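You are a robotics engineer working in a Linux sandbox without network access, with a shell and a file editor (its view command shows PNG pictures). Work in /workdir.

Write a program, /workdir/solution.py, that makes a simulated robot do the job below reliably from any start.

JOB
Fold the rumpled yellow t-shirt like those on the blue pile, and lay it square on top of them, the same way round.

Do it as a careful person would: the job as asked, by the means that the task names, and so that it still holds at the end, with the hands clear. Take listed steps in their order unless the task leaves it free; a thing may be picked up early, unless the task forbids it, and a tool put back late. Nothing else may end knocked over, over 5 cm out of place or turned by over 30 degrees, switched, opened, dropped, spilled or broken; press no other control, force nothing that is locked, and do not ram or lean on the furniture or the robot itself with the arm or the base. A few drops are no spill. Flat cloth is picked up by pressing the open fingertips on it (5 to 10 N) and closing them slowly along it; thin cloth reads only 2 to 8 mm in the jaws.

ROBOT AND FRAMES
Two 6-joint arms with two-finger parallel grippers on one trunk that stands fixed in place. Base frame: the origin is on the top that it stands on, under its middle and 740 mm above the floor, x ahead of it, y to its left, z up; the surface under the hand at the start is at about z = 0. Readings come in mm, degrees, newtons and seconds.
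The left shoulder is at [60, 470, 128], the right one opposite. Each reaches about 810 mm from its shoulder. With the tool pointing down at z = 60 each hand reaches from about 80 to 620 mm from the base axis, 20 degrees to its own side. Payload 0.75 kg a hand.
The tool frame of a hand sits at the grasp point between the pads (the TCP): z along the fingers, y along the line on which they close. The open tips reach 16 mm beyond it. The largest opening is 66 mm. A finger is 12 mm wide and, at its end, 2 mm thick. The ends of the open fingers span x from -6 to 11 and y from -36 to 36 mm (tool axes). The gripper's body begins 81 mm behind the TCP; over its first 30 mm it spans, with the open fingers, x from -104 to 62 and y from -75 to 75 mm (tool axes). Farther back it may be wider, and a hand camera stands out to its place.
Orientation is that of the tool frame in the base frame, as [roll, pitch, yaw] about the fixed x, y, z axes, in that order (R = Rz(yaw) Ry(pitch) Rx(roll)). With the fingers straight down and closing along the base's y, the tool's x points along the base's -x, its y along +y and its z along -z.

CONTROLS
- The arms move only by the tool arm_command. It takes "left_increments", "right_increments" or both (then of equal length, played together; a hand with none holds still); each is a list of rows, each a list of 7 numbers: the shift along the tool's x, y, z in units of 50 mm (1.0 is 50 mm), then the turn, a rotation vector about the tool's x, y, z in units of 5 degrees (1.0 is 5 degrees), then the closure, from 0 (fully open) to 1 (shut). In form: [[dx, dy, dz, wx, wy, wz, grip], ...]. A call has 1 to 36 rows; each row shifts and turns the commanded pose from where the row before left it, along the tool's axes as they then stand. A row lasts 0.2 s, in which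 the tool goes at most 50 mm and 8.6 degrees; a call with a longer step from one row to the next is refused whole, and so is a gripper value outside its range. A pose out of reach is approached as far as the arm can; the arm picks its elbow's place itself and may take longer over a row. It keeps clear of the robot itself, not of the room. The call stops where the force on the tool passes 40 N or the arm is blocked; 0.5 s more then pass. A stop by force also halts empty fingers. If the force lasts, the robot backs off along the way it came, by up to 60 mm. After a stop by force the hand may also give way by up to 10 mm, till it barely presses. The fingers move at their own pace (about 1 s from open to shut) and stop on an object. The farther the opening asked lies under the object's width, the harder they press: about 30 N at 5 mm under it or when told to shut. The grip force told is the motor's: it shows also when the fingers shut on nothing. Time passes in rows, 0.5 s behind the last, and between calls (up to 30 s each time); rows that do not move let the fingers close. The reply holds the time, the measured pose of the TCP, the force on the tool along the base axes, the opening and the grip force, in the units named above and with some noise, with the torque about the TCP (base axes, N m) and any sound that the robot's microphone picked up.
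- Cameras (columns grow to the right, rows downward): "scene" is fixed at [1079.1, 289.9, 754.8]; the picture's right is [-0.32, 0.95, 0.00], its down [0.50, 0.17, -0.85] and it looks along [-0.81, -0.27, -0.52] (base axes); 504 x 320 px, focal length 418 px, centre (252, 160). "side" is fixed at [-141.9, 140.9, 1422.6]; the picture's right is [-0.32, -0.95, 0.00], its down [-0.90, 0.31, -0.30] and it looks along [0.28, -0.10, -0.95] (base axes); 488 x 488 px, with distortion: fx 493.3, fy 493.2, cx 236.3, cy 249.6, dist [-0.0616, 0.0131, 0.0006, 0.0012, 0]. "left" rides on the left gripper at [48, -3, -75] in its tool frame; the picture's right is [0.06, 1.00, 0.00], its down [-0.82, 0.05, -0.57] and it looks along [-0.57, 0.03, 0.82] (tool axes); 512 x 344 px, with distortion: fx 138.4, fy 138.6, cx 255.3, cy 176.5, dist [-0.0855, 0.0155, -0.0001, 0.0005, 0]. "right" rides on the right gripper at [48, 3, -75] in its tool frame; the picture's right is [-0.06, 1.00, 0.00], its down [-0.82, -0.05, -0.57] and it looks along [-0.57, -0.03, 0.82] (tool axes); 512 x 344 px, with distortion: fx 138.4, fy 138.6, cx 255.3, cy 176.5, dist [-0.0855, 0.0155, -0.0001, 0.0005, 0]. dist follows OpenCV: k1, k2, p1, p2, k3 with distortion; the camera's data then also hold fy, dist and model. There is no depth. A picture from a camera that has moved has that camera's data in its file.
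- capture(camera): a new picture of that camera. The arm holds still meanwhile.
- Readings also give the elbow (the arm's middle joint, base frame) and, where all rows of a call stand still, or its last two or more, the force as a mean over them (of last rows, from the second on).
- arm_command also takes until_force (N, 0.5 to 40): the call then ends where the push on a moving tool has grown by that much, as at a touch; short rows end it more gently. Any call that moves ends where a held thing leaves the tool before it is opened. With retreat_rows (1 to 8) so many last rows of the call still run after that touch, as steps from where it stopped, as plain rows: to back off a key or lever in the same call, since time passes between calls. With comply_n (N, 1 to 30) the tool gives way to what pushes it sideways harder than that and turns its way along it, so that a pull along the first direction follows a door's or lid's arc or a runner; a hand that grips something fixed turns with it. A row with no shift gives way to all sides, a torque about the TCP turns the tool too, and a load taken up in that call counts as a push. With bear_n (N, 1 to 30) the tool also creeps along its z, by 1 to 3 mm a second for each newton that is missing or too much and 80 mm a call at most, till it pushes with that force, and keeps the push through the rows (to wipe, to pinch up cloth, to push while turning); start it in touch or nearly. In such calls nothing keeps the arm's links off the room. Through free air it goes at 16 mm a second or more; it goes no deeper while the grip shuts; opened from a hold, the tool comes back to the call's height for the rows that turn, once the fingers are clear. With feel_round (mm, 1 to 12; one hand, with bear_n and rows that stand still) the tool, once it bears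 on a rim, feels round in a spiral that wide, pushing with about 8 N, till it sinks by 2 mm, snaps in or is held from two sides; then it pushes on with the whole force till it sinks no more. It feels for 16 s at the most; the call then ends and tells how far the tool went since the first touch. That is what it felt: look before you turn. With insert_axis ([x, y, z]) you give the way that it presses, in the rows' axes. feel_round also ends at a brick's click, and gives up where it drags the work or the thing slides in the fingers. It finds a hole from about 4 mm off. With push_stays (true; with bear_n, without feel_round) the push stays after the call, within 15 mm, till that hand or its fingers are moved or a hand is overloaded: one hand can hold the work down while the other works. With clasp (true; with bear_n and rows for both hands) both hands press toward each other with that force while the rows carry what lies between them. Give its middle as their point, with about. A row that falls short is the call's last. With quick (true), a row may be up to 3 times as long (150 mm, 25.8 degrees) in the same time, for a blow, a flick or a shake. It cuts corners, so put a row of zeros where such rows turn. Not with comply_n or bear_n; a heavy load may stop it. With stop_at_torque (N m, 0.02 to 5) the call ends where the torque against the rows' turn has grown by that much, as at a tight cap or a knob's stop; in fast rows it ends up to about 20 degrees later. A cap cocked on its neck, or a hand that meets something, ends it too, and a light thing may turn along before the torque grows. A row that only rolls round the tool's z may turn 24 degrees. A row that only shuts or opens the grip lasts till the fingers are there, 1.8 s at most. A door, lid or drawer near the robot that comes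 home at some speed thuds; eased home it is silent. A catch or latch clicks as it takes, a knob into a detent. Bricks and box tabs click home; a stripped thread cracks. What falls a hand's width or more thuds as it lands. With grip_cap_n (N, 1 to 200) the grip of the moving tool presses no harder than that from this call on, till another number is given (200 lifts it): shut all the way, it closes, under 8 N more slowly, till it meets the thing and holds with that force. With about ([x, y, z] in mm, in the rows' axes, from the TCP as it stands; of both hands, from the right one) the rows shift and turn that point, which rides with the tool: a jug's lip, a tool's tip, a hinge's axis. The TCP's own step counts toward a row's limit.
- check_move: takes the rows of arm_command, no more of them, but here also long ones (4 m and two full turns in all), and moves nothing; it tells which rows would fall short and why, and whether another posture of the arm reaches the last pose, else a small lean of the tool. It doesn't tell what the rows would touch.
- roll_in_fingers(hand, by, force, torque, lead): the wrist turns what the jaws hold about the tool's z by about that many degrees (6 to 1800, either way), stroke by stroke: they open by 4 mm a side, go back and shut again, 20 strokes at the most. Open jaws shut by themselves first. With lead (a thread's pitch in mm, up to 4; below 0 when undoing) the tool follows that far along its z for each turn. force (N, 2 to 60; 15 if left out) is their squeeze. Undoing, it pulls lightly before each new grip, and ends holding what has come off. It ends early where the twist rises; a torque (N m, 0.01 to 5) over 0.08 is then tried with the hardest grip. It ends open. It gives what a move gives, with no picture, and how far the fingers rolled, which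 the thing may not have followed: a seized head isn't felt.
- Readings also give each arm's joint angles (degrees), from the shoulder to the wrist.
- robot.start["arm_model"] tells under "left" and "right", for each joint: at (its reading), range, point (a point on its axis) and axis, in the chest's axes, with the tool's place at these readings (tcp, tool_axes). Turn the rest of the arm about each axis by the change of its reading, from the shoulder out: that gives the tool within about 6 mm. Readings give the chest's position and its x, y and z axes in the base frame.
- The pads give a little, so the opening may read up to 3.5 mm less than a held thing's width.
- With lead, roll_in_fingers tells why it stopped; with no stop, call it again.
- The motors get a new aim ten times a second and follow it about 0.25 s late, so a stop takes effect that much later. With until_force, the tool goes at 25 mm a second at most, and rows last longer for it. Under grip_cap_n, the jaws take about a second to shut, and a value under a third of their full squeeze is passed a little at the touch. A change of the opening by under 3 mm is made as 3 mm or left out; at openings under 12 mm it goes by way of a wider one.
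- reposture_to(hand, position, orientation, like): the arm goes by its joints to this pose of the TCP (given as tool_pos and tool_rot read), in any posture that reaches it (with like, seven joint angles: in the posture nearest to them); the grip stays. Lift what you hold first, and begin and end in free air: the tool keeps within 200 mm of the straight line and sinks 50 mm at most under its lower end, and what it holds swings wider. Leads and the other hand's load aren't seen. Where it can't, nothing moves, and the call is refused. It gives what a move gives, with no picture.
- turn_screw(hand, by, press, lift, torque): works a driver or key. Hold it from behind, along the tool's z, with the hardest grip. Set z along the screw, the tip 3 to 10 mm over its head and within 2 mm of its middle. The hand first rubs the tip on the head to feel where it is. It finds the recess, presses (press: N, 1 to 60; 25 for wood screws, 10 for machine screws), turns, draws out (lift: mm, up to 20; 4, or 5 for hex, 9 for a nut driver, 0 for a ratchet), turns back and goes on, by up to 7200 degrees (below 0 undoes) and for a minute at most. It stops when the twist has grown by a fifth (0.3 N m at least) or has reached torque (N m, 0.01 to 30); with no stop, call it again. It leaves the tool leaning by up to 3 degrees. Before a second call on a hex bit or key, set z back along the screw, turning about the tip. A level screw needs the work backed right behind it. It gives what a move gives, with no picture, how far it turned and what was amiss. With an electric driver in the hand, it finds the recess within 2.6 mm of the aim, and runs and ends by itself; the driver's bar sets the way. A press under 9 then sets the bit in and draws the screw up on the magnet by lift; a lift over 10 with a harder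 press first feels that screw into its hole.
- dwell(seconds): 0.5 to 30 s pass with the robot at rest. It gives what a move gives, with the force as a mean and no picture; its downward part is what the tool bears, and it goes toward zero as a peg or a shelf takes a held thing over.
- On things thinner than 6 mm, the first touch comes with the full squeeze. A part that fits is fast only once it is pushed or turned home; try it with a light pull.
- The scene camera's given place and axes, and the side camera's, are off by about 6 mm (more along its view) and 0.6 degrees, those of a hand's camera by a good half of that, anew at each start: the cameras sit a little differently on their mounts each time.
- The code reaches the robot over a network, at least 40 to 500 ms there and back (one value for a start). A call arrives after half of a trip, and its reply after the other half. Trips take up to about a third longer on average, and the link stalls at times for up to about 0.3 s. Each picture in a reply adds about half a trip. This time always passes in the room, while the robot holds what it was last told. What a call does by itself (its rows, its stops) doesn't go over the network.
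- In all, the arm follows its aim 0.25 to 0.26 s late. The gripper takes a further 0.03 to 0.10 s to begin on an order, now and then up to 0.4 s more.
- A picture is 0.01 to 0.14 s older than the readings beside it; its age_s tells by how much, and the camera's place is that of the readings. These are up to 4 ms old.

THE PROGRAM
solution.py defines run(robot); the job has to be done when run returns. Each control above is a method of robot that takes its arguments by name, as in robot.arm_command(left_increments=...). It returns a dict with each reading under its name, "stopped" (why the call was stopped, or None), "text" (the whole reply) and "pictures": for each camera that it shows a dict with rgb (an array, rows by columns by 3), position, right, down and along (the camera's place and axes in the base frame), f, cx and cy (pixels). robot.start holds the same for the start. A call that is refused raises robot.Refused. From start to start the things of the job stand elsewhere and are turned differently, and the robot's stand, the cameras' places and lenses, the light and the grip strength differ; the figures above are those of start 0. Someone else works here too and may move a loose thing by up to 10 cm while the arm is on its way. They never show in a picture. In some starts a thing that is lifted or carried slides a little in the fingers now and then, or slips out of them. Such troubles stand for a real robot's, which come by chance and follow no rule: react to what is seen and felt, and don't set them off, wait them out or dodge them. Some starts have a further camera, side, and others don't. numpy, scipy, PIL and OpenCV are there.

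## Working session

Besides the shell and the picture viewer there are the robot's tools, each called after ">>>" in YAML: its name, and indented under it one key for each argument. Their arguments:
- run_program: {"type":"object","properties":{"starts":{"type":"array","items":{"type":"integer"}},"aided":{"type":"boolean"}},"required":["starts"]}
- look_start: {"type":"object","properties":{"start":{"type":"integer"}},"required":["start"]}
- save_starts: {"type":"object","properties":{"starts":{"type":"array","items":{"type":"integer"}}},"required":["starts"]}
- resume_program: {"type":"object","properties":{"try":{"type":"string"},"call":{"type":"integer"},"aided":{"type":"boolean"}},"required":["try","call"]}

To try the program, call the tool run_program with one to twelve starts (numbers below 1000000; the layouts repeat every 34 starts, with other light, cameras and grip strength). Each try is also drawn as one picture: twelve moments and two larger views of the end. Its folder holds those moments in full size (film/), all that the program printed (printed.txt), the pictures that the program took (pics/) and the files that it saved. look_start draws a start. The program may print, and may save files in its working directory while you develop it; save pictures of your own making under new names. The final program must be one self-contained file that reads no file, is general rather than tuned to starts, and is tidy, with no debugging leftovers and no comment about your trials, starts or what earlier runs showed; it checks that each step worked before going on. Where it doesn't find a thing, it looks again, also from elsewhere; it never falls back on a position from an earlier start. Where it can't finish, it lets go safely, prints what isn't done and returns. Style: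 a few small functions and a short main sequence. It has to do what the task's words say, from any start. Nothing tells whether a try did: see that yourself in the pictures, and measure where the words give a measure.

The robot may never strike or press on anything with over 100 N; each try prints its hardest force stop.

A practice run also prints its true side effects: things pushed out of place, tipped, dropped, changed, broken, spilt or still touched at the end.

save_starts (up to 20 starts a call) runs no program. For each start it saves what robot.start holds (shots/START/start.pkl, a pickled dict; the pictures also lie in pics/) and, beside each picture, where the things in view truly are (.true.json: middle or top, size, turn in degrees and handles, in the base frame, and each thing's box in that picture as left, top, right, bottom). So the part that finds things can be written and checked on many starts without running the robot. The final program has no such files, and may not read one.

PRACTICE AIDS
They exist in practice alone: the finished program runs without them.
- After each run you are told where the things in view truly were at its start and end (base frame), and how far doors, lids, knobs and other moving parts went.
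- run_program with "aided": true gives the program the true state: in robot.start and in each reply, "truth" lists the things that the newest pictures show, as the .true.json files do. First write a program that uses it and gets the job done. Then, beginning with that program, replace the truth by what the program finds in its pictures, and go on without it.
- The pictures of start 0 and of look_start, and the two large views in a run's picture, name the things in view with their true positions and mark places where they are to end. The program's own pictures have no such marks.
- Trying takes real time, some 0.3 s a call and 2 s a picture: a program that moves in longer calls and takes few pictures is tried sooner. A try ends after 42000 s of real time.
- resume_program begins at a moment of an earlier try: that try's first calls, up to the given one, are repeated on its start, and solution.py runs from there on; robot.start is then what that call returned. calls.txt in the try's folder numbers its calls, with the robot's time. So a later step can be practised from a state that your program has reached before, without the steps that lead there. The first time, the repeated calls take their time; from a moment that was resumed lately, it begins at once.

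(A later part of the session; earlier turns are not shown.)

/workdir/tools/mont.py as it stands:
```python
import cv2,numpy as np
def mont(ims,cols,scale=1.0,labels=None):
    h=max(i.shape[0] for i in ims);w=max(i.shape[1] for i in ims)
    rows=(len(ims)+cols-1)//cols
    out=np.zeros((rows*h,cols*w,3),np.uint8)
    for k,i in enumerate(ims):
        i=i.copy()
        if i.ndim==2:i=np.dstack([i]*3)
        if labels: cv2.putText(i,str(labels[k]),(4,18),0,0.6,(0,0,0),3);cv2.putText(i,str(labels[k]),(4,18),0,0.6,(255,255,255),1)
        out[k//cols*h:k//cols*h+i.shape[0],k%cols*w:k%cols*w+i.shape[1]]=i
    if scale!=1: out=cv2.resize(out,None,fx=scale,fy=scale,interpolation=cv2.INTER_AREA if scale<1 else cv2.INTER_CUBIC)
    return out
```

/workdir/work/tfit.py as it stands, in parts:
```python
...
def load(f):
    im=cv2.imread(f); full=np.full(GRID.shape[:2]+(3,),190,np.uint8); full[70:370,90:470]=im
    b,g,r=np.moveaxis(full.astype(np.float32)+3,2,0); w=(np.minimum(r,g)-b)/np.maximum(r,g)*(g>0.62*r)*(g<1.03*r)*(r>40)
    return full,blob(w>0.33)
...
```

```bash
cd /workdir && cat dev/p4_grip.py dev/p5_spread.py
```

```text
def grip_pose(hand, point, closing, z=0.0):
    """The least turned and leant pose that sets both fingertips level at a point."""
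    base = azimuth(hand, point)
    wanted = wrap(closing - 90 - base, 180)
    options = [(abs(wanted) * (1 - share) + 0.5 * pitch, base + wanted * share, pitch)
               for share in np.linspace(0, 1, 10) for pitch in range(0, 50, 2)]
    for _, yaw, pitch in sorted(options):
        axis = np.append(direction(yaw) * np.sin(np.radians(pitch)), -np.cos(np.radians(pitch)))
        if reachable(hand, np.append(point + 6 * direction(base), z + 12), axis):
            return at(point, z, yaw, pitch)
    raise Trouble("a part of the shirt lies out of reach")


def backed(hand, pose, back, ahead=0.0, gap=OPENING):
    """The pose drawn back along its fingers and moved toward where its camera looks."""
    point = pose[:3] - attitude(hand, pose).apply([ahead, 0, back])
    point[:2] *= max(1, (20 + back) / np.linalg.norm(point[:2]))
    return np.r_[point, pose[3:6], gap]


def sight(arms, mask, poses, z):
    """Corrects grip poses by what each hand's camera sees from just above them."""
    shifts = {h: np.zeros(2) for h in poses}
    for _ in range(3):
        aimed = {h: poses[h] + np.r_[shifts[h], np.zeros(5)] for h in poses}
        arms.move({h: backed(h, aimed[h], 105, 18) for h in poses})
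        before = dict(shifts)
        for h in poses:
            view = look(arms, h, z)
            shifts[h] = shifts[h] + refine(view, view.yellow, moved(mask, shifts[h]) > 0, aimed[h][:2])
            show_sight(view, mask, shifts[h], poses[h])  # dev
        if all(np.linalg.norm(shifts[h] - before[h]) < 30 for h in poses):
            break
    log("sight", shifts)  # dev
    return {h: poses[h] + np.r_[shifts[h], np.zeros(5)] for h in poses}


def close_on(arms, poses, gap, **press):
    """Sets the open fingertips on the cloth and closes them along it."""
    arms.move({h: backed(h, poses[h], 45, gap=gap) for h in poses}, {**{h: backed(h, poses[h], 2, gap=gap) for h in poses}, "speed": 70})
    arms.move({**{h: arms.shifted(h) for h in poses}, "rows": 2}, {h: arms.shifted(h, gap=0) for h in poses}, **press)
    log("closed", {h: arms.gap(h) for h in poses})  # dev


def pinch(arms, mask, poses, gap=50, least=0.8):
    """Pinches the shirt at each hand's pose; a hand that misses tries again, wider, farther in and rolled a little."""
    inside = GRID[mask]
    for roll in (4, -8, 4, 0):
        close_on(arms, sight(arms, mask, poses, 3 + max(p[2] for p in poses.values())), gap, bear_n=7)
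        missed = [h for h in poses if not least < arms.gap(h) < 25]
        if not missed:
            return
        release(arms, missed)
        poses, gap = {h: poses[h] + np.r_[5 * inward(inside, poses[h][:2]), 0, 0, 0, roll, 0] for h in missed}, gap + 6
    raise Trouble("the shirt could not be pinched")


def carry(arms, *steps, speed=220, **options):
    """Moves with the shirt in the shut hands, and checks that it has stayed there."""
    hands = [h for h in HANDS if arms.way[h][6] == 0]
    if not arms.move(*steps, speed=speed, **options) or any(arms.gap(h) < 0.6 for h in hands):
        raise Trouble("the shirt slipped or caught")


def release(arms, hands, gap=40):
    arms.move({h: arms.shifted(h, gap=gap) for h in hands}, {h: arms.shifted(h, dz=35, gap=gap) for h in hands},
              {h: backed(h, arms.shifted(h, dz=60), 70, gap=gap) for h in hands})


def inward(inside, point):
    return unit(inside[np.linalg.norm(inside - point, axis=1) < 55].mean(0) - point)


def extreme(mask, toward, near=(0, 0), within=np.inf):
    """The outline's farthest point along a heading."""
    points = outline(mask)
    return points[np.argmax(points @ direction(toward) - 3 * np.maximum(np.linalg.norm(points - near, axis=1) - within, 0))]


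def pinch_tip(arms, mask, hand, tip):
    way = inward(GRID[mask], tip)
    pinch(arms, mask, {hand: grip_pose(hand, tip + 18 * way, heading(way))}, 46)


def pinch_edge(arms, mask, corners):
    """Takes an edge by its two corners, the jaws closing across it."""
    across = heading(corners["left"] - corners["right"]) + 90
    pinch(arms, mask, {h: grip_pose(h, c + 18 * inward(GRID[mask], c), across) for h, c in corners.items()}, 40)


HEM_GRIP, CUFF_GRIP = np.array([18.0, 149.0]), np.array([292.0, 220.0])
STRIP_GRIP, HEM_GOAL, SPINE = 66.0, 330.0, 205.0
REACH = 610.0


def pick_up(arms, room, shirt):
    """Takes a fold of the shirt near its middle, from a heap without pressing it flat; gives the hand that has it."""
    heaped = shirt.sum() * CELL ** 2 < 55000
    for z, press in [(29, {})] * int(heaped) + [(4, {"bear_n": 7}), (4, {"bear_n": 9})]:
        view = look_at(arms, GRID[shirt].mean(0), 300, 20)
        if heaped:
            shirt = blob(view.yellow & (view.sharpness > 0) & grown(shirt, 130))
        if not (shirt & view.yellow).any():
            raise Trouble("the shirt is no longer where it was seen")
        inside = GRID[depth(shirt) > min(40, depth(shirt).max() - 3)]
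        point = inside[np.linalg.norm(inside - GRID[shirt].mean(0), axis=1).argmin()]
        hand = room.hem_hand if radius(room.hem_hand, point) < 620 else room.sleeve_hand
        z += PILE_TOP * (np.abs(room.pile.local(point)) < PILE[0] + 30).all()
        pose = grip_pose(hand, point, azimuth(hand, point) + 90, z)
        arms.move({**PARK, hand: backed(hand, pose, 110)})
        close_on(arms, {hand: pose}, OPENING, **press)
        if arms.gap(hand) > 1.5:
            return hand
        release(arms, [hand], OPENING)
    raise Trouble("the shirt could not be picked up")


def take_lowest(arms, room, holder, taker, length):
    """Hangs the shirt from one hand, trails it on the table and pinches its end."""
    for _ in range(3):
        lane = room.plan(90 * SIDE[holder] + np.arange(-45, 46, 15), CORNERS * [185, 85] + [135, 0],
                         lambda f: strain(holder, f(0, 0), 560) + strain(holder, f(length, 0), 540) + strain(taker, f(40, 0), 500) + strain(taker, f(160, 0), 600))
        yaw, stop = azimuth(holder, lane.origin), lane(length, 0)
        carry(arms, {holder: arms.shifted(holder, dz=120)}, {holder: at(lane.origin, length + 90, yaw), OTHER[holder]: PARK[OTHER[holder]]})
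        carry(arms, {holder: at(lane(30, 0), length, yaw)}, {holder: at(stop, length / 3, (yaw + azimuth(holder, stop)) / 2)})
        if taker == holder:
            set_down(arms, holder)
        end = lane(80, 0)
        for height in (300, 170):
            arms.move({taker: view_pose(taker, end, height)})
            view = look(arms, taker, 3)
            tail = blob(view.yellow & (view.sharpness > 0) & grown(room.table, 50))
            if not tail.any():
                raise Trouble("the shirt's end was not seen")
            end = extreme(tail, lane.angle + 180)
        if radius(taker, end) < REACH:
            return pinch_tip(arms, tail, taker, end)
        length = max(length + REACH - 50 - radius(taker, end), 200)
    raise Trouble("the shirt's end stayed out of reach")


def set_down(arms, hand):
    arms.move({hand: arms.shifted(hand, dz=min(0, 90 - arms.way[hand][2]))})
    release(arms, [hand], OPENING)


def span(arms):
    return np.linalg.norm(arms.way["left"][:3] - arms.way["right"][:3])


def lay(arms, line, width, paths, lower=0.0):
    """Hangs the shirt from both hands and draws it back to a line, along paths of (distance, height, speed).

    The left hand holds a point that much lower on the hanging shirt than the right.
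    """
    turn = wrap(line.angle + 90 - heading(arms.way["left"] - arms.way["right"]))
    facing = {h: line.angle - 90 * SIDE[h] for h in HANDS}
    yaws = {h: facing[h] + np.clip(wrap(arms.way[h][3] + turn - facing[h]), -20, 20) for h in HANDS}
    drops = {h: max(lower * SIDE[h], 0) for h in HANDS}

    def poses(out, z, speed=230, aside=0):
        ahead, down = direction(np.interp(z, (25, 250), (0, 90)))
        while True:
            step = {h: at(line(out + ahead * drops[h], aside + SIDE[h] * width / 2), z - down * drops[h], yaws[h]) for h in HANDS}
            if out <= 0 or all(np.linalg.norm(step[h][:3] - SHOULDER[h]) < 745 for h in HANDS):
                return {**step, "speed": speed}
            out -= 10

    carry(arms, {h: arms.shifted(h, dz=max(0, 110 - arms.way[h][2])) for h in HANDS}, *(poses(*p) for p in paths[0]))
    for path in paths[1:]:
        carry(arms, *(poses(*p) for p in path), quick=any(p[2] > 245 for p in path))


def open_up(arms, room, shirt, corners):
    """Gets a sleeve into one hand and the hem corner opposite into the other, and lays the shirt out from them."""
    hem, sleeve = room.hem_hand, room.sleeve_hand
    holder = hem if list(corners) == [hem] else sleeve
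    if corners:
        arms.move({OTHER[holder]: PARK[OTHER[holder]]})
        pinch_tip(arms, shirt, holder, corners[holder])
    else:
        take_lowest(arms, room, pick_up(arms, room, shirt), sleeve, 400)
        if arms.way[hem][6] == 0:
            set_down(arms, hem)
    take_lowest(arms, room, holder, OTHER[holder], 490)
    log("span", span(arms))  # dev
    width = min(span(arms) + 10, 470)
    corner, free = (0, SIDE[hem] * width / 2), (320, SIDE[hem] * (width / 2 - 110))
    line = room.plan(np.arange(-35, 36, 5), [corner, free, (200, -SIDE[hem] * 90), (0, -corner[1])],
                     lambda f: strain(hem, f(corner), 560) + strain(sleeve, f(free), 590) + strain(sleeve, f(0, -corner[1]), 560))
    lay(arms, line, width, [[(190, 400), (380, 400)], [(400, 310, 240), (130, 130, 240), (0, 25, 240)]])
    release(arms, HANDS)


def folding_effort(frame):
    """How hard it is for the arms to fold a shirt that lies in this frame."""
    sides = sum(np.minimum(*strains((frame(HEM_GRIP * [1, s]), frame(CUFF_GRIP * [1, s]), 600))) for s in (1, -1))
    hem = np.minimum(*strains(*((frame(u, STRIP_GRIP), frame(u, -STRIP_GRIP), limit) for u, limit in ((18, 630), (HEM_GOAL, 700)))))
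    return sides + hem + np.minimum(*strains((frame(SPINE, STRIP_GRIP), frame(SPINE, -STRIP_GRIP), 570)))


def folding_place(room):
    """Where to lay the shirt flat: with the collar away from the pile, so that the folded shirt is not in its way."""
    return room.plan(90 * SIDE[room.sleeve_hand] + np.arange(-20, 21, 5), SHIRT, folding_effort)


def lay_side(arms, room, place, shirt, corners):
    """Lifts the shirt by the hem corner and sleeve tip of one side and draws it flat toward the robot."""
    pinch_edge(arms, shirt, corners)
    collar = SIDE[room.sleeve_hand]
    width, lower = min(span(arms) + 5, 305) * direction(17)
    lay(arms, Frame(place(169, 225 * collar), place.angle - 90 * collar), width,
        [[(300, 540)], [(550, 520, 240), (0, 25, 240)]], -collar * lower)
    release(arms, HANDS)


def far_side(shirt):
    """The hem corner and sleeve tip of the farthest side that shows its armpit, a notch with a long and a short leg."""
    points, sides = outline(shirt), []
    hull = np.sort(ConvexHull(points).vertices)
    for first, last in zip(hull, np.roll(hull, -1)):
        bay = np.roll(points, -first, 0)[:(last - first) % len(points) + 1]
        along, across = np.abs(Frame(bay[0], heading(bay[-1] - bay[0])).local(bay).T)
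        if across.max() > 28 and along[-1] > 130:
            end, cuff = (bay[0], bay[-1]) if along[across.argmax()] > along[-1] / 2 else (bay[-1], bay[0])
            armpit = Frame(bay[across.argmax()], heading(bay[across.argmax()] - end))
            side = np.sign(armpit.local(cuff)[1])
            hem = extreme(shirt, armpit.angle + 135 * side, armpit(-230, 0), 90)
            sleeve = extreme(shirt, armpit.angle + 65 * side, armpit(60, 80 * side), 90)
            if 235 < np.linalg.norm(hem - sleeve) < 385:
                sides.append((side * armpit.axes[1, 0], hem, sleeve))
    return max(sides, key=lambda s: s[0])[1:] if sides else ()


def fit_shirt(shirt):
    """The frame (at the hem, heading to the collar) of the flat shirt most like a mask, and how alike they are."""
    votes, middle = np.where(shirt, 1, -1), GRID[shirt].mean(0)

    def laid(angle):
        frame = Frame(middle - 220 * direction(angle), angle)
        model = painted(frame(SHIRT))
        shift = least_clash(np.float32(model), votes, 90)[0]
        frame = Frame(frame.origin + shift, angle)
        model = painted(frame(SHIRT))
        return (model & shirt).sum() / (model | shirt).sum(), angle, frame

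    rough = max(laid(angle) for angle in range(0, 360, 12))[1]
    likeness, _, frame = max(laid(rough + turn) for turn in np.arange(-8, 8.1, 1))
    return frame, likeness


def side_corners(shirt, frame, side):
    """A side's hem corner and sleeve tip, and how far they lie from where a flat shirt has them."""
    places = frame(0, 157 * side), frame(330, 255 * side)
    corners = [extreme(shirt, frame.angle + side * turn, place, 110) for turn, place in zip((135, 70), places)]
    return corners, sum(np.linalg.norm(c - p) for c, p in zip(corners, places))


def spread_out(arms, room):
    """Works on the shirt till it lies flat and face down at the folding place; gives its mask and frame."""
    place, far, lays = folding_place(room), SIDE[room.hem_hand], 0
    while arms.reading["t"] < TIME_LIMIT:
        shirt, face_up = room.find_shirt()
        frame, likeness = fit_shirt(shirt)
        off, near_off = (side_corners(shirt, frame, side)[1] for side in (far, -far))
        side = zip((room.hem_hand, room.sleeve_hand), far_side(shirt))
        corners = {h: c for h, c in side if radius(h, c) < REACH + 20 and likeness > 0.4}
        log("state", round(likeness, 3), "up" if face_up else "down", round(off), round(near_off), frame.origin.round(), wrap(frame.angle), list(corners))  # dev
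        show_shirt("state", list(corners.values()), frame(SHIRT) if likeness > 0.7 else None, "%.2f %s %d %d" % (likeness, "up" if face_up else "down", off, near_off))  # dev
        if not face_up and likeness > 0.87 and off < 60 and near_off < 90 and abs(wrap(frame.angle - place.angle)) < 40:
            if room.cost(frame, SHIRT, folding_effort) < room.cost(place, SHIRT, folding_effort) + 40000:
                return shirt, frame
        if len(corners) == 2 and (corners["left"] - corners["right"])[1] > 0 and lays < 3:
            lays += 1
            lay_side(arms, room, place, shirt, corners)
        else:
            lays = 0
            open_up(arms, room, shirt, corners)
    raise Trouble("the shirt could not be laid flat in time")
```

```bash
cd /workdir && cat dev/p6_fold.py dev/p7_stack.py dev/p8_main.py
```

```text
def edge(mask, frame, u, side):
    """How far to one side the mask reaches at u."""
    points = frame.local(GRID[mask])
    across = side * points[np.abs(points[:, 0] - u) < 8, 1]
    if not len(across):
        raise Trouble("the shirt does not lie as expected")
    return np.percentile(across, 98)


def fold_side(arms, shirt, frame, side):
    """Folds one side with its sleeve in, with a hand at the hem and one at the cuff."""
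    tip = frame.local(side_corners(shirt, frame, side)[0][1])[0]
    cuff = [(u, edge(shirt, frame, u, side)) for u in np.clip(tip, 310, 350) - np.arange(42, 5, -4)]
    clear = (grip for grip in cuff if np.linalg.norm(frame(grip[0], side * grip[1])) > 108)
    grips = [(22, edge(shirt, frame, 22, side)), next(clear, cuff[-1])]
    hands = share_out((*(frame(u, side * v) for u, v in grips), 600))
    pinch(arms, shirt, {h: grip_pose(h, frame(u, side * (v - 8)), frame.angle + 90) for h, (u, v) in zip(hands, grips)}, 36)
    travels = {h: frame(stretch, -side * (2 * (v - crease) - 52)) - frame.origin
               for h, (_, v), crease, stretch in zip(hands, grips, HEM_AND_SHOULDER_CREASE, (2, 6))}
    start, steps = dict(arms.way), []
    for angle in np.radians([30, 60, 90, 120, 150, 180]):
        size = (1 - 0.1 * abs(np.sin(2 * angle))) / 2
        steps.append({h: at(start[h][:2] + travels[h] * (0.5 - size * np.cos(angle)),
                            max(16, 0.85 * size * np.linalg.norm(travels[h]) * np.sin(angle)), start[h][3]) for h in HANDS})
    carry(arms, *steps, speed=200)
    release(arms, HANDS, 36)


HEM_AND_SHOULDER_CREASE = (76, 87)


def fold_hem(arms, room, angle):
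    """Folds the strip in two, carrying the hem by its corners to the shoulders."""
    strip = room.find_shirt(6)[0]
    middle, size = box(strip, angle)
    show_shirt("strip", [], middle(CORNERS * size / 2), "%d x %d" % tuple(size))  # dev
    log("strip", size.round(), middle.origin.round(), middle.angle)  # dev
    if not (370 < size[0] < 450 and 150 < size[1] < 225):
        raise Trouble("the sides did not stay folded")
    frame = Frame(middle(-size[0] / 2, 0), middle.angle)
    corners = [frame(18, s * (edge(strip, frame, 24, s) - 7)) for s in (1, -1)]
    centre = (edge(strip, frame, HEM_GOAL, 1) - edge(strip, frame, HEM_GOAL, -1)) / 2
    goals = [frame(HEM_GOAL, centre + s * np.linalg.norm(corners[0] - corners[1]) / 2) for s in (1, -1)]
    hands = share_out((*corners, 640), (*goals, 710))
    toward = {h: frame.angle - 90 * s for h, s in zip(hands, (1, -1))}
    pinch(arms, strip, {h: leaning(grip_pose(h, c, frame.angle + 90), toward[h], 6) for h, c in zip(hands, corners)}, 40, 1.8)
    start = dict(arms.way)
    carry(arms, *({h: leaning(at((1 - share) * start[h][:2] + share * goal, z, start[h][3]), toward[h], 10) for h, goal in zip(hands, goals)}
                  for share, z in ((0.07, 55), (0.27, 126), (0.5, 150), (0.73, 128), (0.92, 76), (1, 36))), speed=200)
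    release(arms, HANDS, 36)
    return frame.angle


def fold(arms, room, shirt, frame):
    """Folds the flat shirt; gives the heading from the fold to the collar."""
    near = -np.sign(frame.axes[1, 0])
    for side in (near, -near):
        fold_side(arms, shirt, frame, side)
    return fold_hem(arms, room, frame.angle)


def slide_pile(arms, room, goal, lean):
    """Slides the pile sideways, with two fingertips against its lowest shirt, till it is level with the goal."""
    for _ in range(3):
        pile = room.pile
        way = pile.local(goal)[1]
        if abs(way) < 16:
            return
        push = Frame(pile.origin, pile.angle + 90 * np.sign(way))
        hand = min(HANDS, key=lambda h: radius(h, pile.origin))
        yaw = azimuth(hand, pile.origin) + wrap(push.angle - azimuth(hand, pile.origin), 180)

        def behind(u, z):
            return {hand: leaning(at(push(u - 100, 0), z, yaw, gap=OPENING), push.angle, lean)}

        arms.move({**PARK, **behind(-40, 130)}, behind(-40, 45))
        arms.move(behind(-30, 10), speed=80)
        for u in np.linspace(0, abs(way) + lean / 3, int(abs(way) / 100) + 2)[1:]:
            if not arms.move(behind(u, 10), speed=100):
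                break
        arms.move(behind(u - 25, 20), behind(u - 40, 130))
        room.find_pile(push(abs(way), 0))
    raise Trouble("the pile could not be slid into place")


def laying_place(room):
    """The nearest place to the pile's side at which both hands can lay the shirt on it."""
    ways = np.arange(-340, 341, 10)
    places = Frame(room.pile(np.c_[0 * ways, ways]), room.pile.angle)
    effort = np.minimum(*strains(*((places(u, 82), places(u, -82), 690) for u in (-85, 120))))
    effort += sum(np.maximum(70 - np.linalg.norm(places(c), axis=1), 0) ** 2 for c in PILE)
    return places.origin[np.argmin(effort * 0.2 + np.abs(ways) + 300 * (ways != 0))]


def take_folded(arms, room, angle):
    """Grips all layers at both ends of the fold; gives the folded shirt's frame and size."""
    for depth_in in (12, 16, 20):
        packet = room.find_shirt(14)[0]
        frame, size = box(packet, angle)
        show_shirt("packet", [], frame(CORNERS * size / 2), "%d x %d" % tuple(size))  # dev
        log("packet", size.round(), frame.origin.round(), frame.angle)  # dev
        if not (175 < size[0] < 265 and 150 < size[1] < 235):
            raise Trouble("the shirt did not stay folded")
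        turn = wrap(room.pile.angle + 180 - frame.angle)
        hands = share_out((room.pile(0, -82), room.pile(0, 82), 600))
        poses = {}
        for hand, side in zip(hands, (1, -1)):
            across = side * (edge(packet, frame, 28 - size[0] / 2, side) - 20)
            spine = edge(packet, Frame(frame.origin, frame.angle + 90), across, 1)
            point = frame(depth_in - spine, across)
            ahead = azimuth(hand, point) + wrap(frame.angle + 90 - azimuth(hand, point), 180)
            yaw = min(ahead + np.array([-180, 0, 180]), key=lambda y: max(abs(y - azimuth(hand, point)), abs(y + turn - azimuth(hand, room.pile.origin))))
            poses[hand] = leaning(leaning(at(point, 9, yaw), frame.angle - 90 * side, 17), frame.angle, 15)
        poses = sight(arms, packet, poses, 14)
        arms.move({h: backed(h, poses[h], 40, gap=48) for h in HANDS}, {**{h: backed(h, poses[h], 0, gap=48) for h in HANDS}, "speed": 70})
        arms.move({**{h: arms.shifted(h) for h in HANDS}, "rows": 3}, bear_n=8)
        arms.move({**{h: arms.shifted(h, dz=-5, gap=0) for h in HANDS}, "rows": 3}, {"rows": 2})
        log("straddled", {h: arms.gap(h) for h in HANDS})  # dev
        if min(arms.gap(h) for h in HANDS) > 4.5:
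            return Frame((poses["left"][:2] + poses["right"][:2]) / 2, frame.angle), size
        release(arms, HANDS)
    raise Trouble("the folded shirt could not be gripped")


def lay_on_pile(arms, room, grip, size):
    """Lifts the folded shirt by its fold and lays it on the pile, turned over so that the collar shows."""
    half = np.linalg.norm((arms.way["left"] - arms.way["right"])[:2]) / 2
    sides = {h: np.sign(grip.local(arms.way[h][:2])[1]) for h in HANDS}
    yaws = {h: arms.way[h][3] - grip.angle for h in HANDS}
    turn = wrap(room.pile.angle + 180 - grip.angle)

    def held(point, z, share):
        frame = Frame(point, grip.angle + share * turn)
        return {h: leaning(at(frame(0, sides[h] * half), z, frame.angle + yaws[h]), frame.angle - 90 * sides[h], 17) for h in HANDS}

    end = 24 - size[0] / 2
    lifted, over = grip(80, 0), room.pile(end + 200, 0)
    carry(arms, held(grip(20, 0), 80, 0), held(lifted, 180, 0), held(lifted, 285, 0), speed=170)
    carry(arms, *(held(lifted + share * (over - lifted), 285, share) for share in np.linspace(0.1, 1, 10)), speed=150)
    snap(arms, "hang")  # dev
    carry(arms, *(held(room.pile(end + u, 0), z, 1) for u, z in ((205, 240), (120, 180), (45, 112), (0, 60))), speed=130)
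    release(arms, HANDS, 36)


def lies_neatly(arms, room):
    """Whether the shirt lies on the pile with its front up, square and about as large."""
    view = look_at(arms, room.pile.origin, 300, 60)
    shirt = blob(view.yellow & (view.sharpness > 0) & (distance(room.pile.origin) < 330))
    if not shirt.any():
        return False
    frame, size = box(shirt, room.pile.angle)
    LAST[:] = [rgb_of(view), shirt]; img = rgb_of(view); draw(img, room.pile(PILE), (255, 0, 0)); draw(img, frame(CORNERS * size / 2), (0, 110, 0)); save("laid", img)  # dev
    log("laid", room.pile.local(frame.origin).round(), size.round(), round(frame.angle - room.pile.angle), TRUTH)  # dev
    offset = np.abs(room.pile.local(frame.origin)).max()
    return offset < 45 and np.abs(size - 2 * PILE[0]).max() < 50 and (view.red & shirt).sum() > 30


def stack(arms, room, angle):
    """Brings the pile within reach of both hands, lays the folded shirt on it and slides it back."""
    home = room.find_pile(room.pile.origin).origin
    try:
        slide_pile(arms, room, laying_place(room), 8)
        lay_on_pile(arms, room, *take_folded(arms, room, angle))
        neat = lies_neatly(arms, room)
    finally:
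        let_go(arms, room)
        slide_pile(arms, room, home, 30)
    if not neat:
        raise Trouble("the shirt does not lie neatly on the pile")


TIME_LIMIT = 900
TIME_LIMIT = 290  # dev


def let_go(arms, room):
    """Sets down what the hands still hold, on free table, and opens them."""
    shut = [h for h in HANDS if arms.way[h][6] < 20]
    holding = [h for h in shut if arms.gap(h) > 0.6]
    if len(holding) == 1 and arms.way[holding[0]][2] > 100:
        hand = holding[0]
        spot = room.plan([0], CORNERS * 120, lambda f: strain(hand, f.origin, 480) + strain(OTHER[hand], f.origin, 600)).origin
        arms.move({OTHER[hand]: PARK[OTHER[hand]], hand: at(spot, 480, azimuth(hand, spot))}, {hand: at(spot, 70, azimuth(hand, spot))})
    elif holding:
        arms.move({h: arms.shifted(h, dz=min(0, 70 - arms.way[h][2])) for h in holding})
    if shut:
        release(arms, shut, OPENING)


def run(robot):
    arms, room, problem = Arms(robot), None, "time ran out"
    while arms.reading["t"] < TIME_LIMIT:
        try:
            room = room or Room(arms)
            shirt, frame = spread_out(arms, room)
            stack(arms, room, fold(arms, room, shirt, frame))
            problem = None
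            break
        except (Trouble, robot.Refused) as trouble:
            problem = trouble
            log("TROUBLE", trouble)  # dev
            let_go(arms, room)
            if "neatly" in str(trouble) or "folded" in str(trouble): break  # dev
    arms.move(PARK)
    snap(arms, "end")  # dev
    print("Not done: %s." % problem if problem else "The shirt is folded and lies on the pile.")
```

```bash
cd /workdir && cat dev/e36.py; python - <<'E'
import json,collections,re
for s in (0,1,2,13):
    d=json.load(open(f'runs/036_start{s}/probe.json'))
    print(s,len(d))
    c=collections.Counter(re.sub(r'-?[\d.]+','N',x[3])[:200] for x in d)
    for k,v in c.most_common(12): print(v,repr(k))
    break
E
```

```text
def run(robot):
    import json
    arms = Arms(robot); rng = np.random.default_rng(START); out = []
    hand = HANDS[START % 2]
    arms.move({hand: at((200, 230 * SIDE[hand]), 200, -50 * SIDE[hand], gap=OPENING)})
    p0, r0 = arms.aim[hand]
    for k in range(260):
        xy = direction(rng.uniform(-25, 100) * SIDE[hand]) * rng.uniform(75, 220)
        pose = leaning(at(xy, rng.choice([10, 40, 100, 200, 300]), -SIDE[hand] * rng.uniform(0, 150), gap=OPENING), rng.uniform(0, 360), rng.uniform(0, 30))
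        try: turn = Rotation.from_euler("ZYX", [pose[3], -pose[4], pose[5]], degrees=True) * DOWN
        except Trouble: continue
        if not reachable(hand, pose[:3], turn.apply([0, 0, 1])): continue
        p = pose[:3] - turn.apply([0, 0, TIP])
        far = p + np.r_[unit(xy + [0, 100 * SIDE[hand]]) * 130, 0]
        rows = [np.r_[r0.inv().apply(far - p0) / 50, (r0.inv() * turn).as_rotvec(degrees=True) / 5, 0].tolist(),
                np.r_[turn.inv().apply(p - far) / 50, 0, 0, 0, 0].tolist()]
        try: text = robot.check_move(**{hand + "_increments": rows})["text"]
        except robot.Refused as e: text = "REFUSED " + str(e)
        out.append((hand, p.tolist(), turn.as_quat().tolist(), text))
    json.dump(out, open("probe.json", "w")); print(len(out), out[0][3][:200])
0 230
210 'every row is in reach'
13 "left hand would fall short: row N (row N: the arm would meet the robot's body; short by N mm and N degrees; no clear posture reaches the last pose from here; it does with the tool turned by [N, N, N] "
3 "left hand would fall short: row N (row N: the arm would meet the robot's body; short by N mm and N degrees; no clear posture reaches the last pose from here)"
2 "left hand would fall short: row N (row N: the arm would meet the robot's body; short by N mm and N degrees; another posture of the arm reaches the last pose)"
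1 "left hand would fall short: row N, N (row N: the arm would meet the robot's body; short by N mm and N degrees; another posture of the arm reaches the last pose)"
1 'left hand would fall short: row N, N (row N: the arm is stretched; short by N mm and N degrees; another posture of the arm reaches the last pose)'
```

```bash
cd /workdir && cat dev/e35.py; cat tools/build.py tools/sum.sh tools/dm.py tools/ed.py
```

```text
TIME_LIMIT = 260
VARIANTS = {
 "A": (17, 0, [[(300, 540), (550, 540)], [(520, 480, 240), (0, 25, 240)]]),
 "B": (17, 0, [[(300, 540)], [(550, 520, 240), (0, 25, 240)]]),
 "C": (8, 0, [[(300, 540)], [(550, 510, 240), (0, 25, 240)]]),
 "D": (27, 0, [[(300, 540)], [(550, 520, 240), (0, 25, 240)]]),
 "E": (17, 0, [[(330, 540)], [(540, 500, 540), (470, 260, 630), (330, 120, 240), (100, 50, 240), (0, 25, 240)]]),
 "F": (17, 0, [[(220, 540)], [(540, 480, 560), (480, 190, 745), (330, 80, 240), (0, 25, 240)]]),
 "G": (17, 0, [[(300, 540)], [(550, 520, 240), (450, 300, 240), (300, 110, 240), (0, 25, 240)]]),
 "H": (17, 0, [[(300, 540)], [(550, 520, 240, 100), (250, 200, 240, 100), (0, 25, 240)]]),
}
GRIPS = [0]
def lay_side(arms, room, place, shirt, corners):
    pinch_edge(arms, shirt, corners)
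    collar = SIDE[room.sleeve_hand]
    d = min(span(arms) + 5, 305)
    GRIPS[0] += 1
    names = list("AEBFCGDH"); k = (START * 3 + GRIPS[0]) % 8
    for name in names[k:] + names[:k] + ["E"] * (GRIPS[0] == 1):
        phi, extra, paths = VARIANTS[name]
        paths = [[p if len(p) < 4 else (*p[:3], -collar * p[3]) for p in path] for path in paths]
        width, lower = (d + extra) * direction(phi)
        angle = place.angle - (90 - 17 + phi) * collar
        origin = Frame(place(169 + 146, 225 * collar), angle)(0, -collar * width / 2)
        lay(arms, Frame(origin, angle), width, paths, -collar * lower)
        view = look(arms, "side", 3)
        LAST[:] = [rgb_of(view), None]
        log("RESULT", GRIPS[0], name, TRUTH.get("shirt", {}).get("lies_open"), round(d))
        show_shirt("land", [], place(SHIRT), "%d%s %s" % (GRIPS[0], name, TRUTH.get("shirt", {}).get("lies_open")))
    release(arms, HANDS)
    if GRIPS[0] >= 2:
        room.find_shirt(); show_shirt("state", [], None, "end")
        globals()["TIME_LIMIT"] = 0
import sys,glob
final='final' in sys.argv
extra=[a for a in sys.argv[1:] if a.endswith('.py')]
parts=sorted(glob.glob('/workdir/dev/p[1-9]_*.py'))
s=''.join(open(p).read() for p in parts)
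if final: s=''.join(l for l in s.splitlines(True) if not l.rstrip().endswith('# dev'))
else: s=open('/workdir/dev/p0_dev.py').read()+s+''.join(open(e).read() for e in extra)
open('/workdir/solution.py','w').write(s);compile(s,'solution.py','exec');print(len(s.splitlines()),'lines')
for d in runs/$1_start*; do echo "== ${d#*start}: $(awk '/ t=/{for(i=1;i<=NF;i++) if($i ~ /^t=/) t=int(substr($i,3))} /span|state |TROUBLE|strip |packet |straddled|laid |stopped|out of reach|closed.*: 0.0/ && !/saved/{s=$0; sub(/^\[ *[0-9]+\] /,"",s); if(s ~ /stopped/) s="STOP " substr(s,index(s,"stopped")+8,70); else if (s ~ /out of reach/) s="REACH"; else if (s ~ /^span/) s=substr(s,1,8); else if (s ~ /^state/) {split(s,a," "); s=a[2] a[3] " " a[4] "/" a[5]} else s=substr(s,1,60); printf "%s@%d; ", s, t}' $d/log.txt)"; done
import sys,glob,cv2,numpy as np
sys.path.insert(0,'/workdir/tools')
from mont import mont
# dm.py run starts pattern cols scale
run=sys.argv[1];starts=sys.argv[2].split(',');pat=sys.argv[3];cols=int(sys.argv[4]);sc=float(sys.argv[5])
if starts==['all']: starts=sorted([d.split('start')[1] for d in glob.glob(f'/workdir/runs/{run}_start*')],key=int)
S=[];L=[]
for s in starts:
    fs=sorted(sum([glob.glob(f'/workdir/runs/{run}_start{s}/d*{p}*.jpg') for p in pat.split(',')],[]))
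    for f in fs:
        im=cv2.imread(f)
        if im.shape[:2]==(525,700): im=im[60:430,110:590]
        S.append(im);L.append(s+' '+f.split('/')[-1][1:-4])
cv2.imwrite('/workdir/view/a.png',mont(S,cols,sc,L))
def sub(f,a,b):
    f='/workdir/dev/'+f; s=open(f).read(); assert s.count(a)==1,(f,a[:60],s.count(a)); open(f,'w').write(s.replace(a,b))
def func(f,name,new):
    """replace a top-level def/class (or method if name starts with spaces)"""
    import re
    f='/workdir/dev/'+f; s=open(f).read(); ind=name[:len(name)-len(name.lstrip())]; name=name.strip()
    m=re.search(r'^%s(def|class) %s\b.*?(?=\n+(?:%s)\S|\n*\Z)'%(ind,name,'|'.join(' '*k for k in range(0,len(ind)+1,4))),s,re.S|re.M); assert m,name
    open(f,'w').write(s[:m.start()]+new.strip('\n')+s[m.end():])
```

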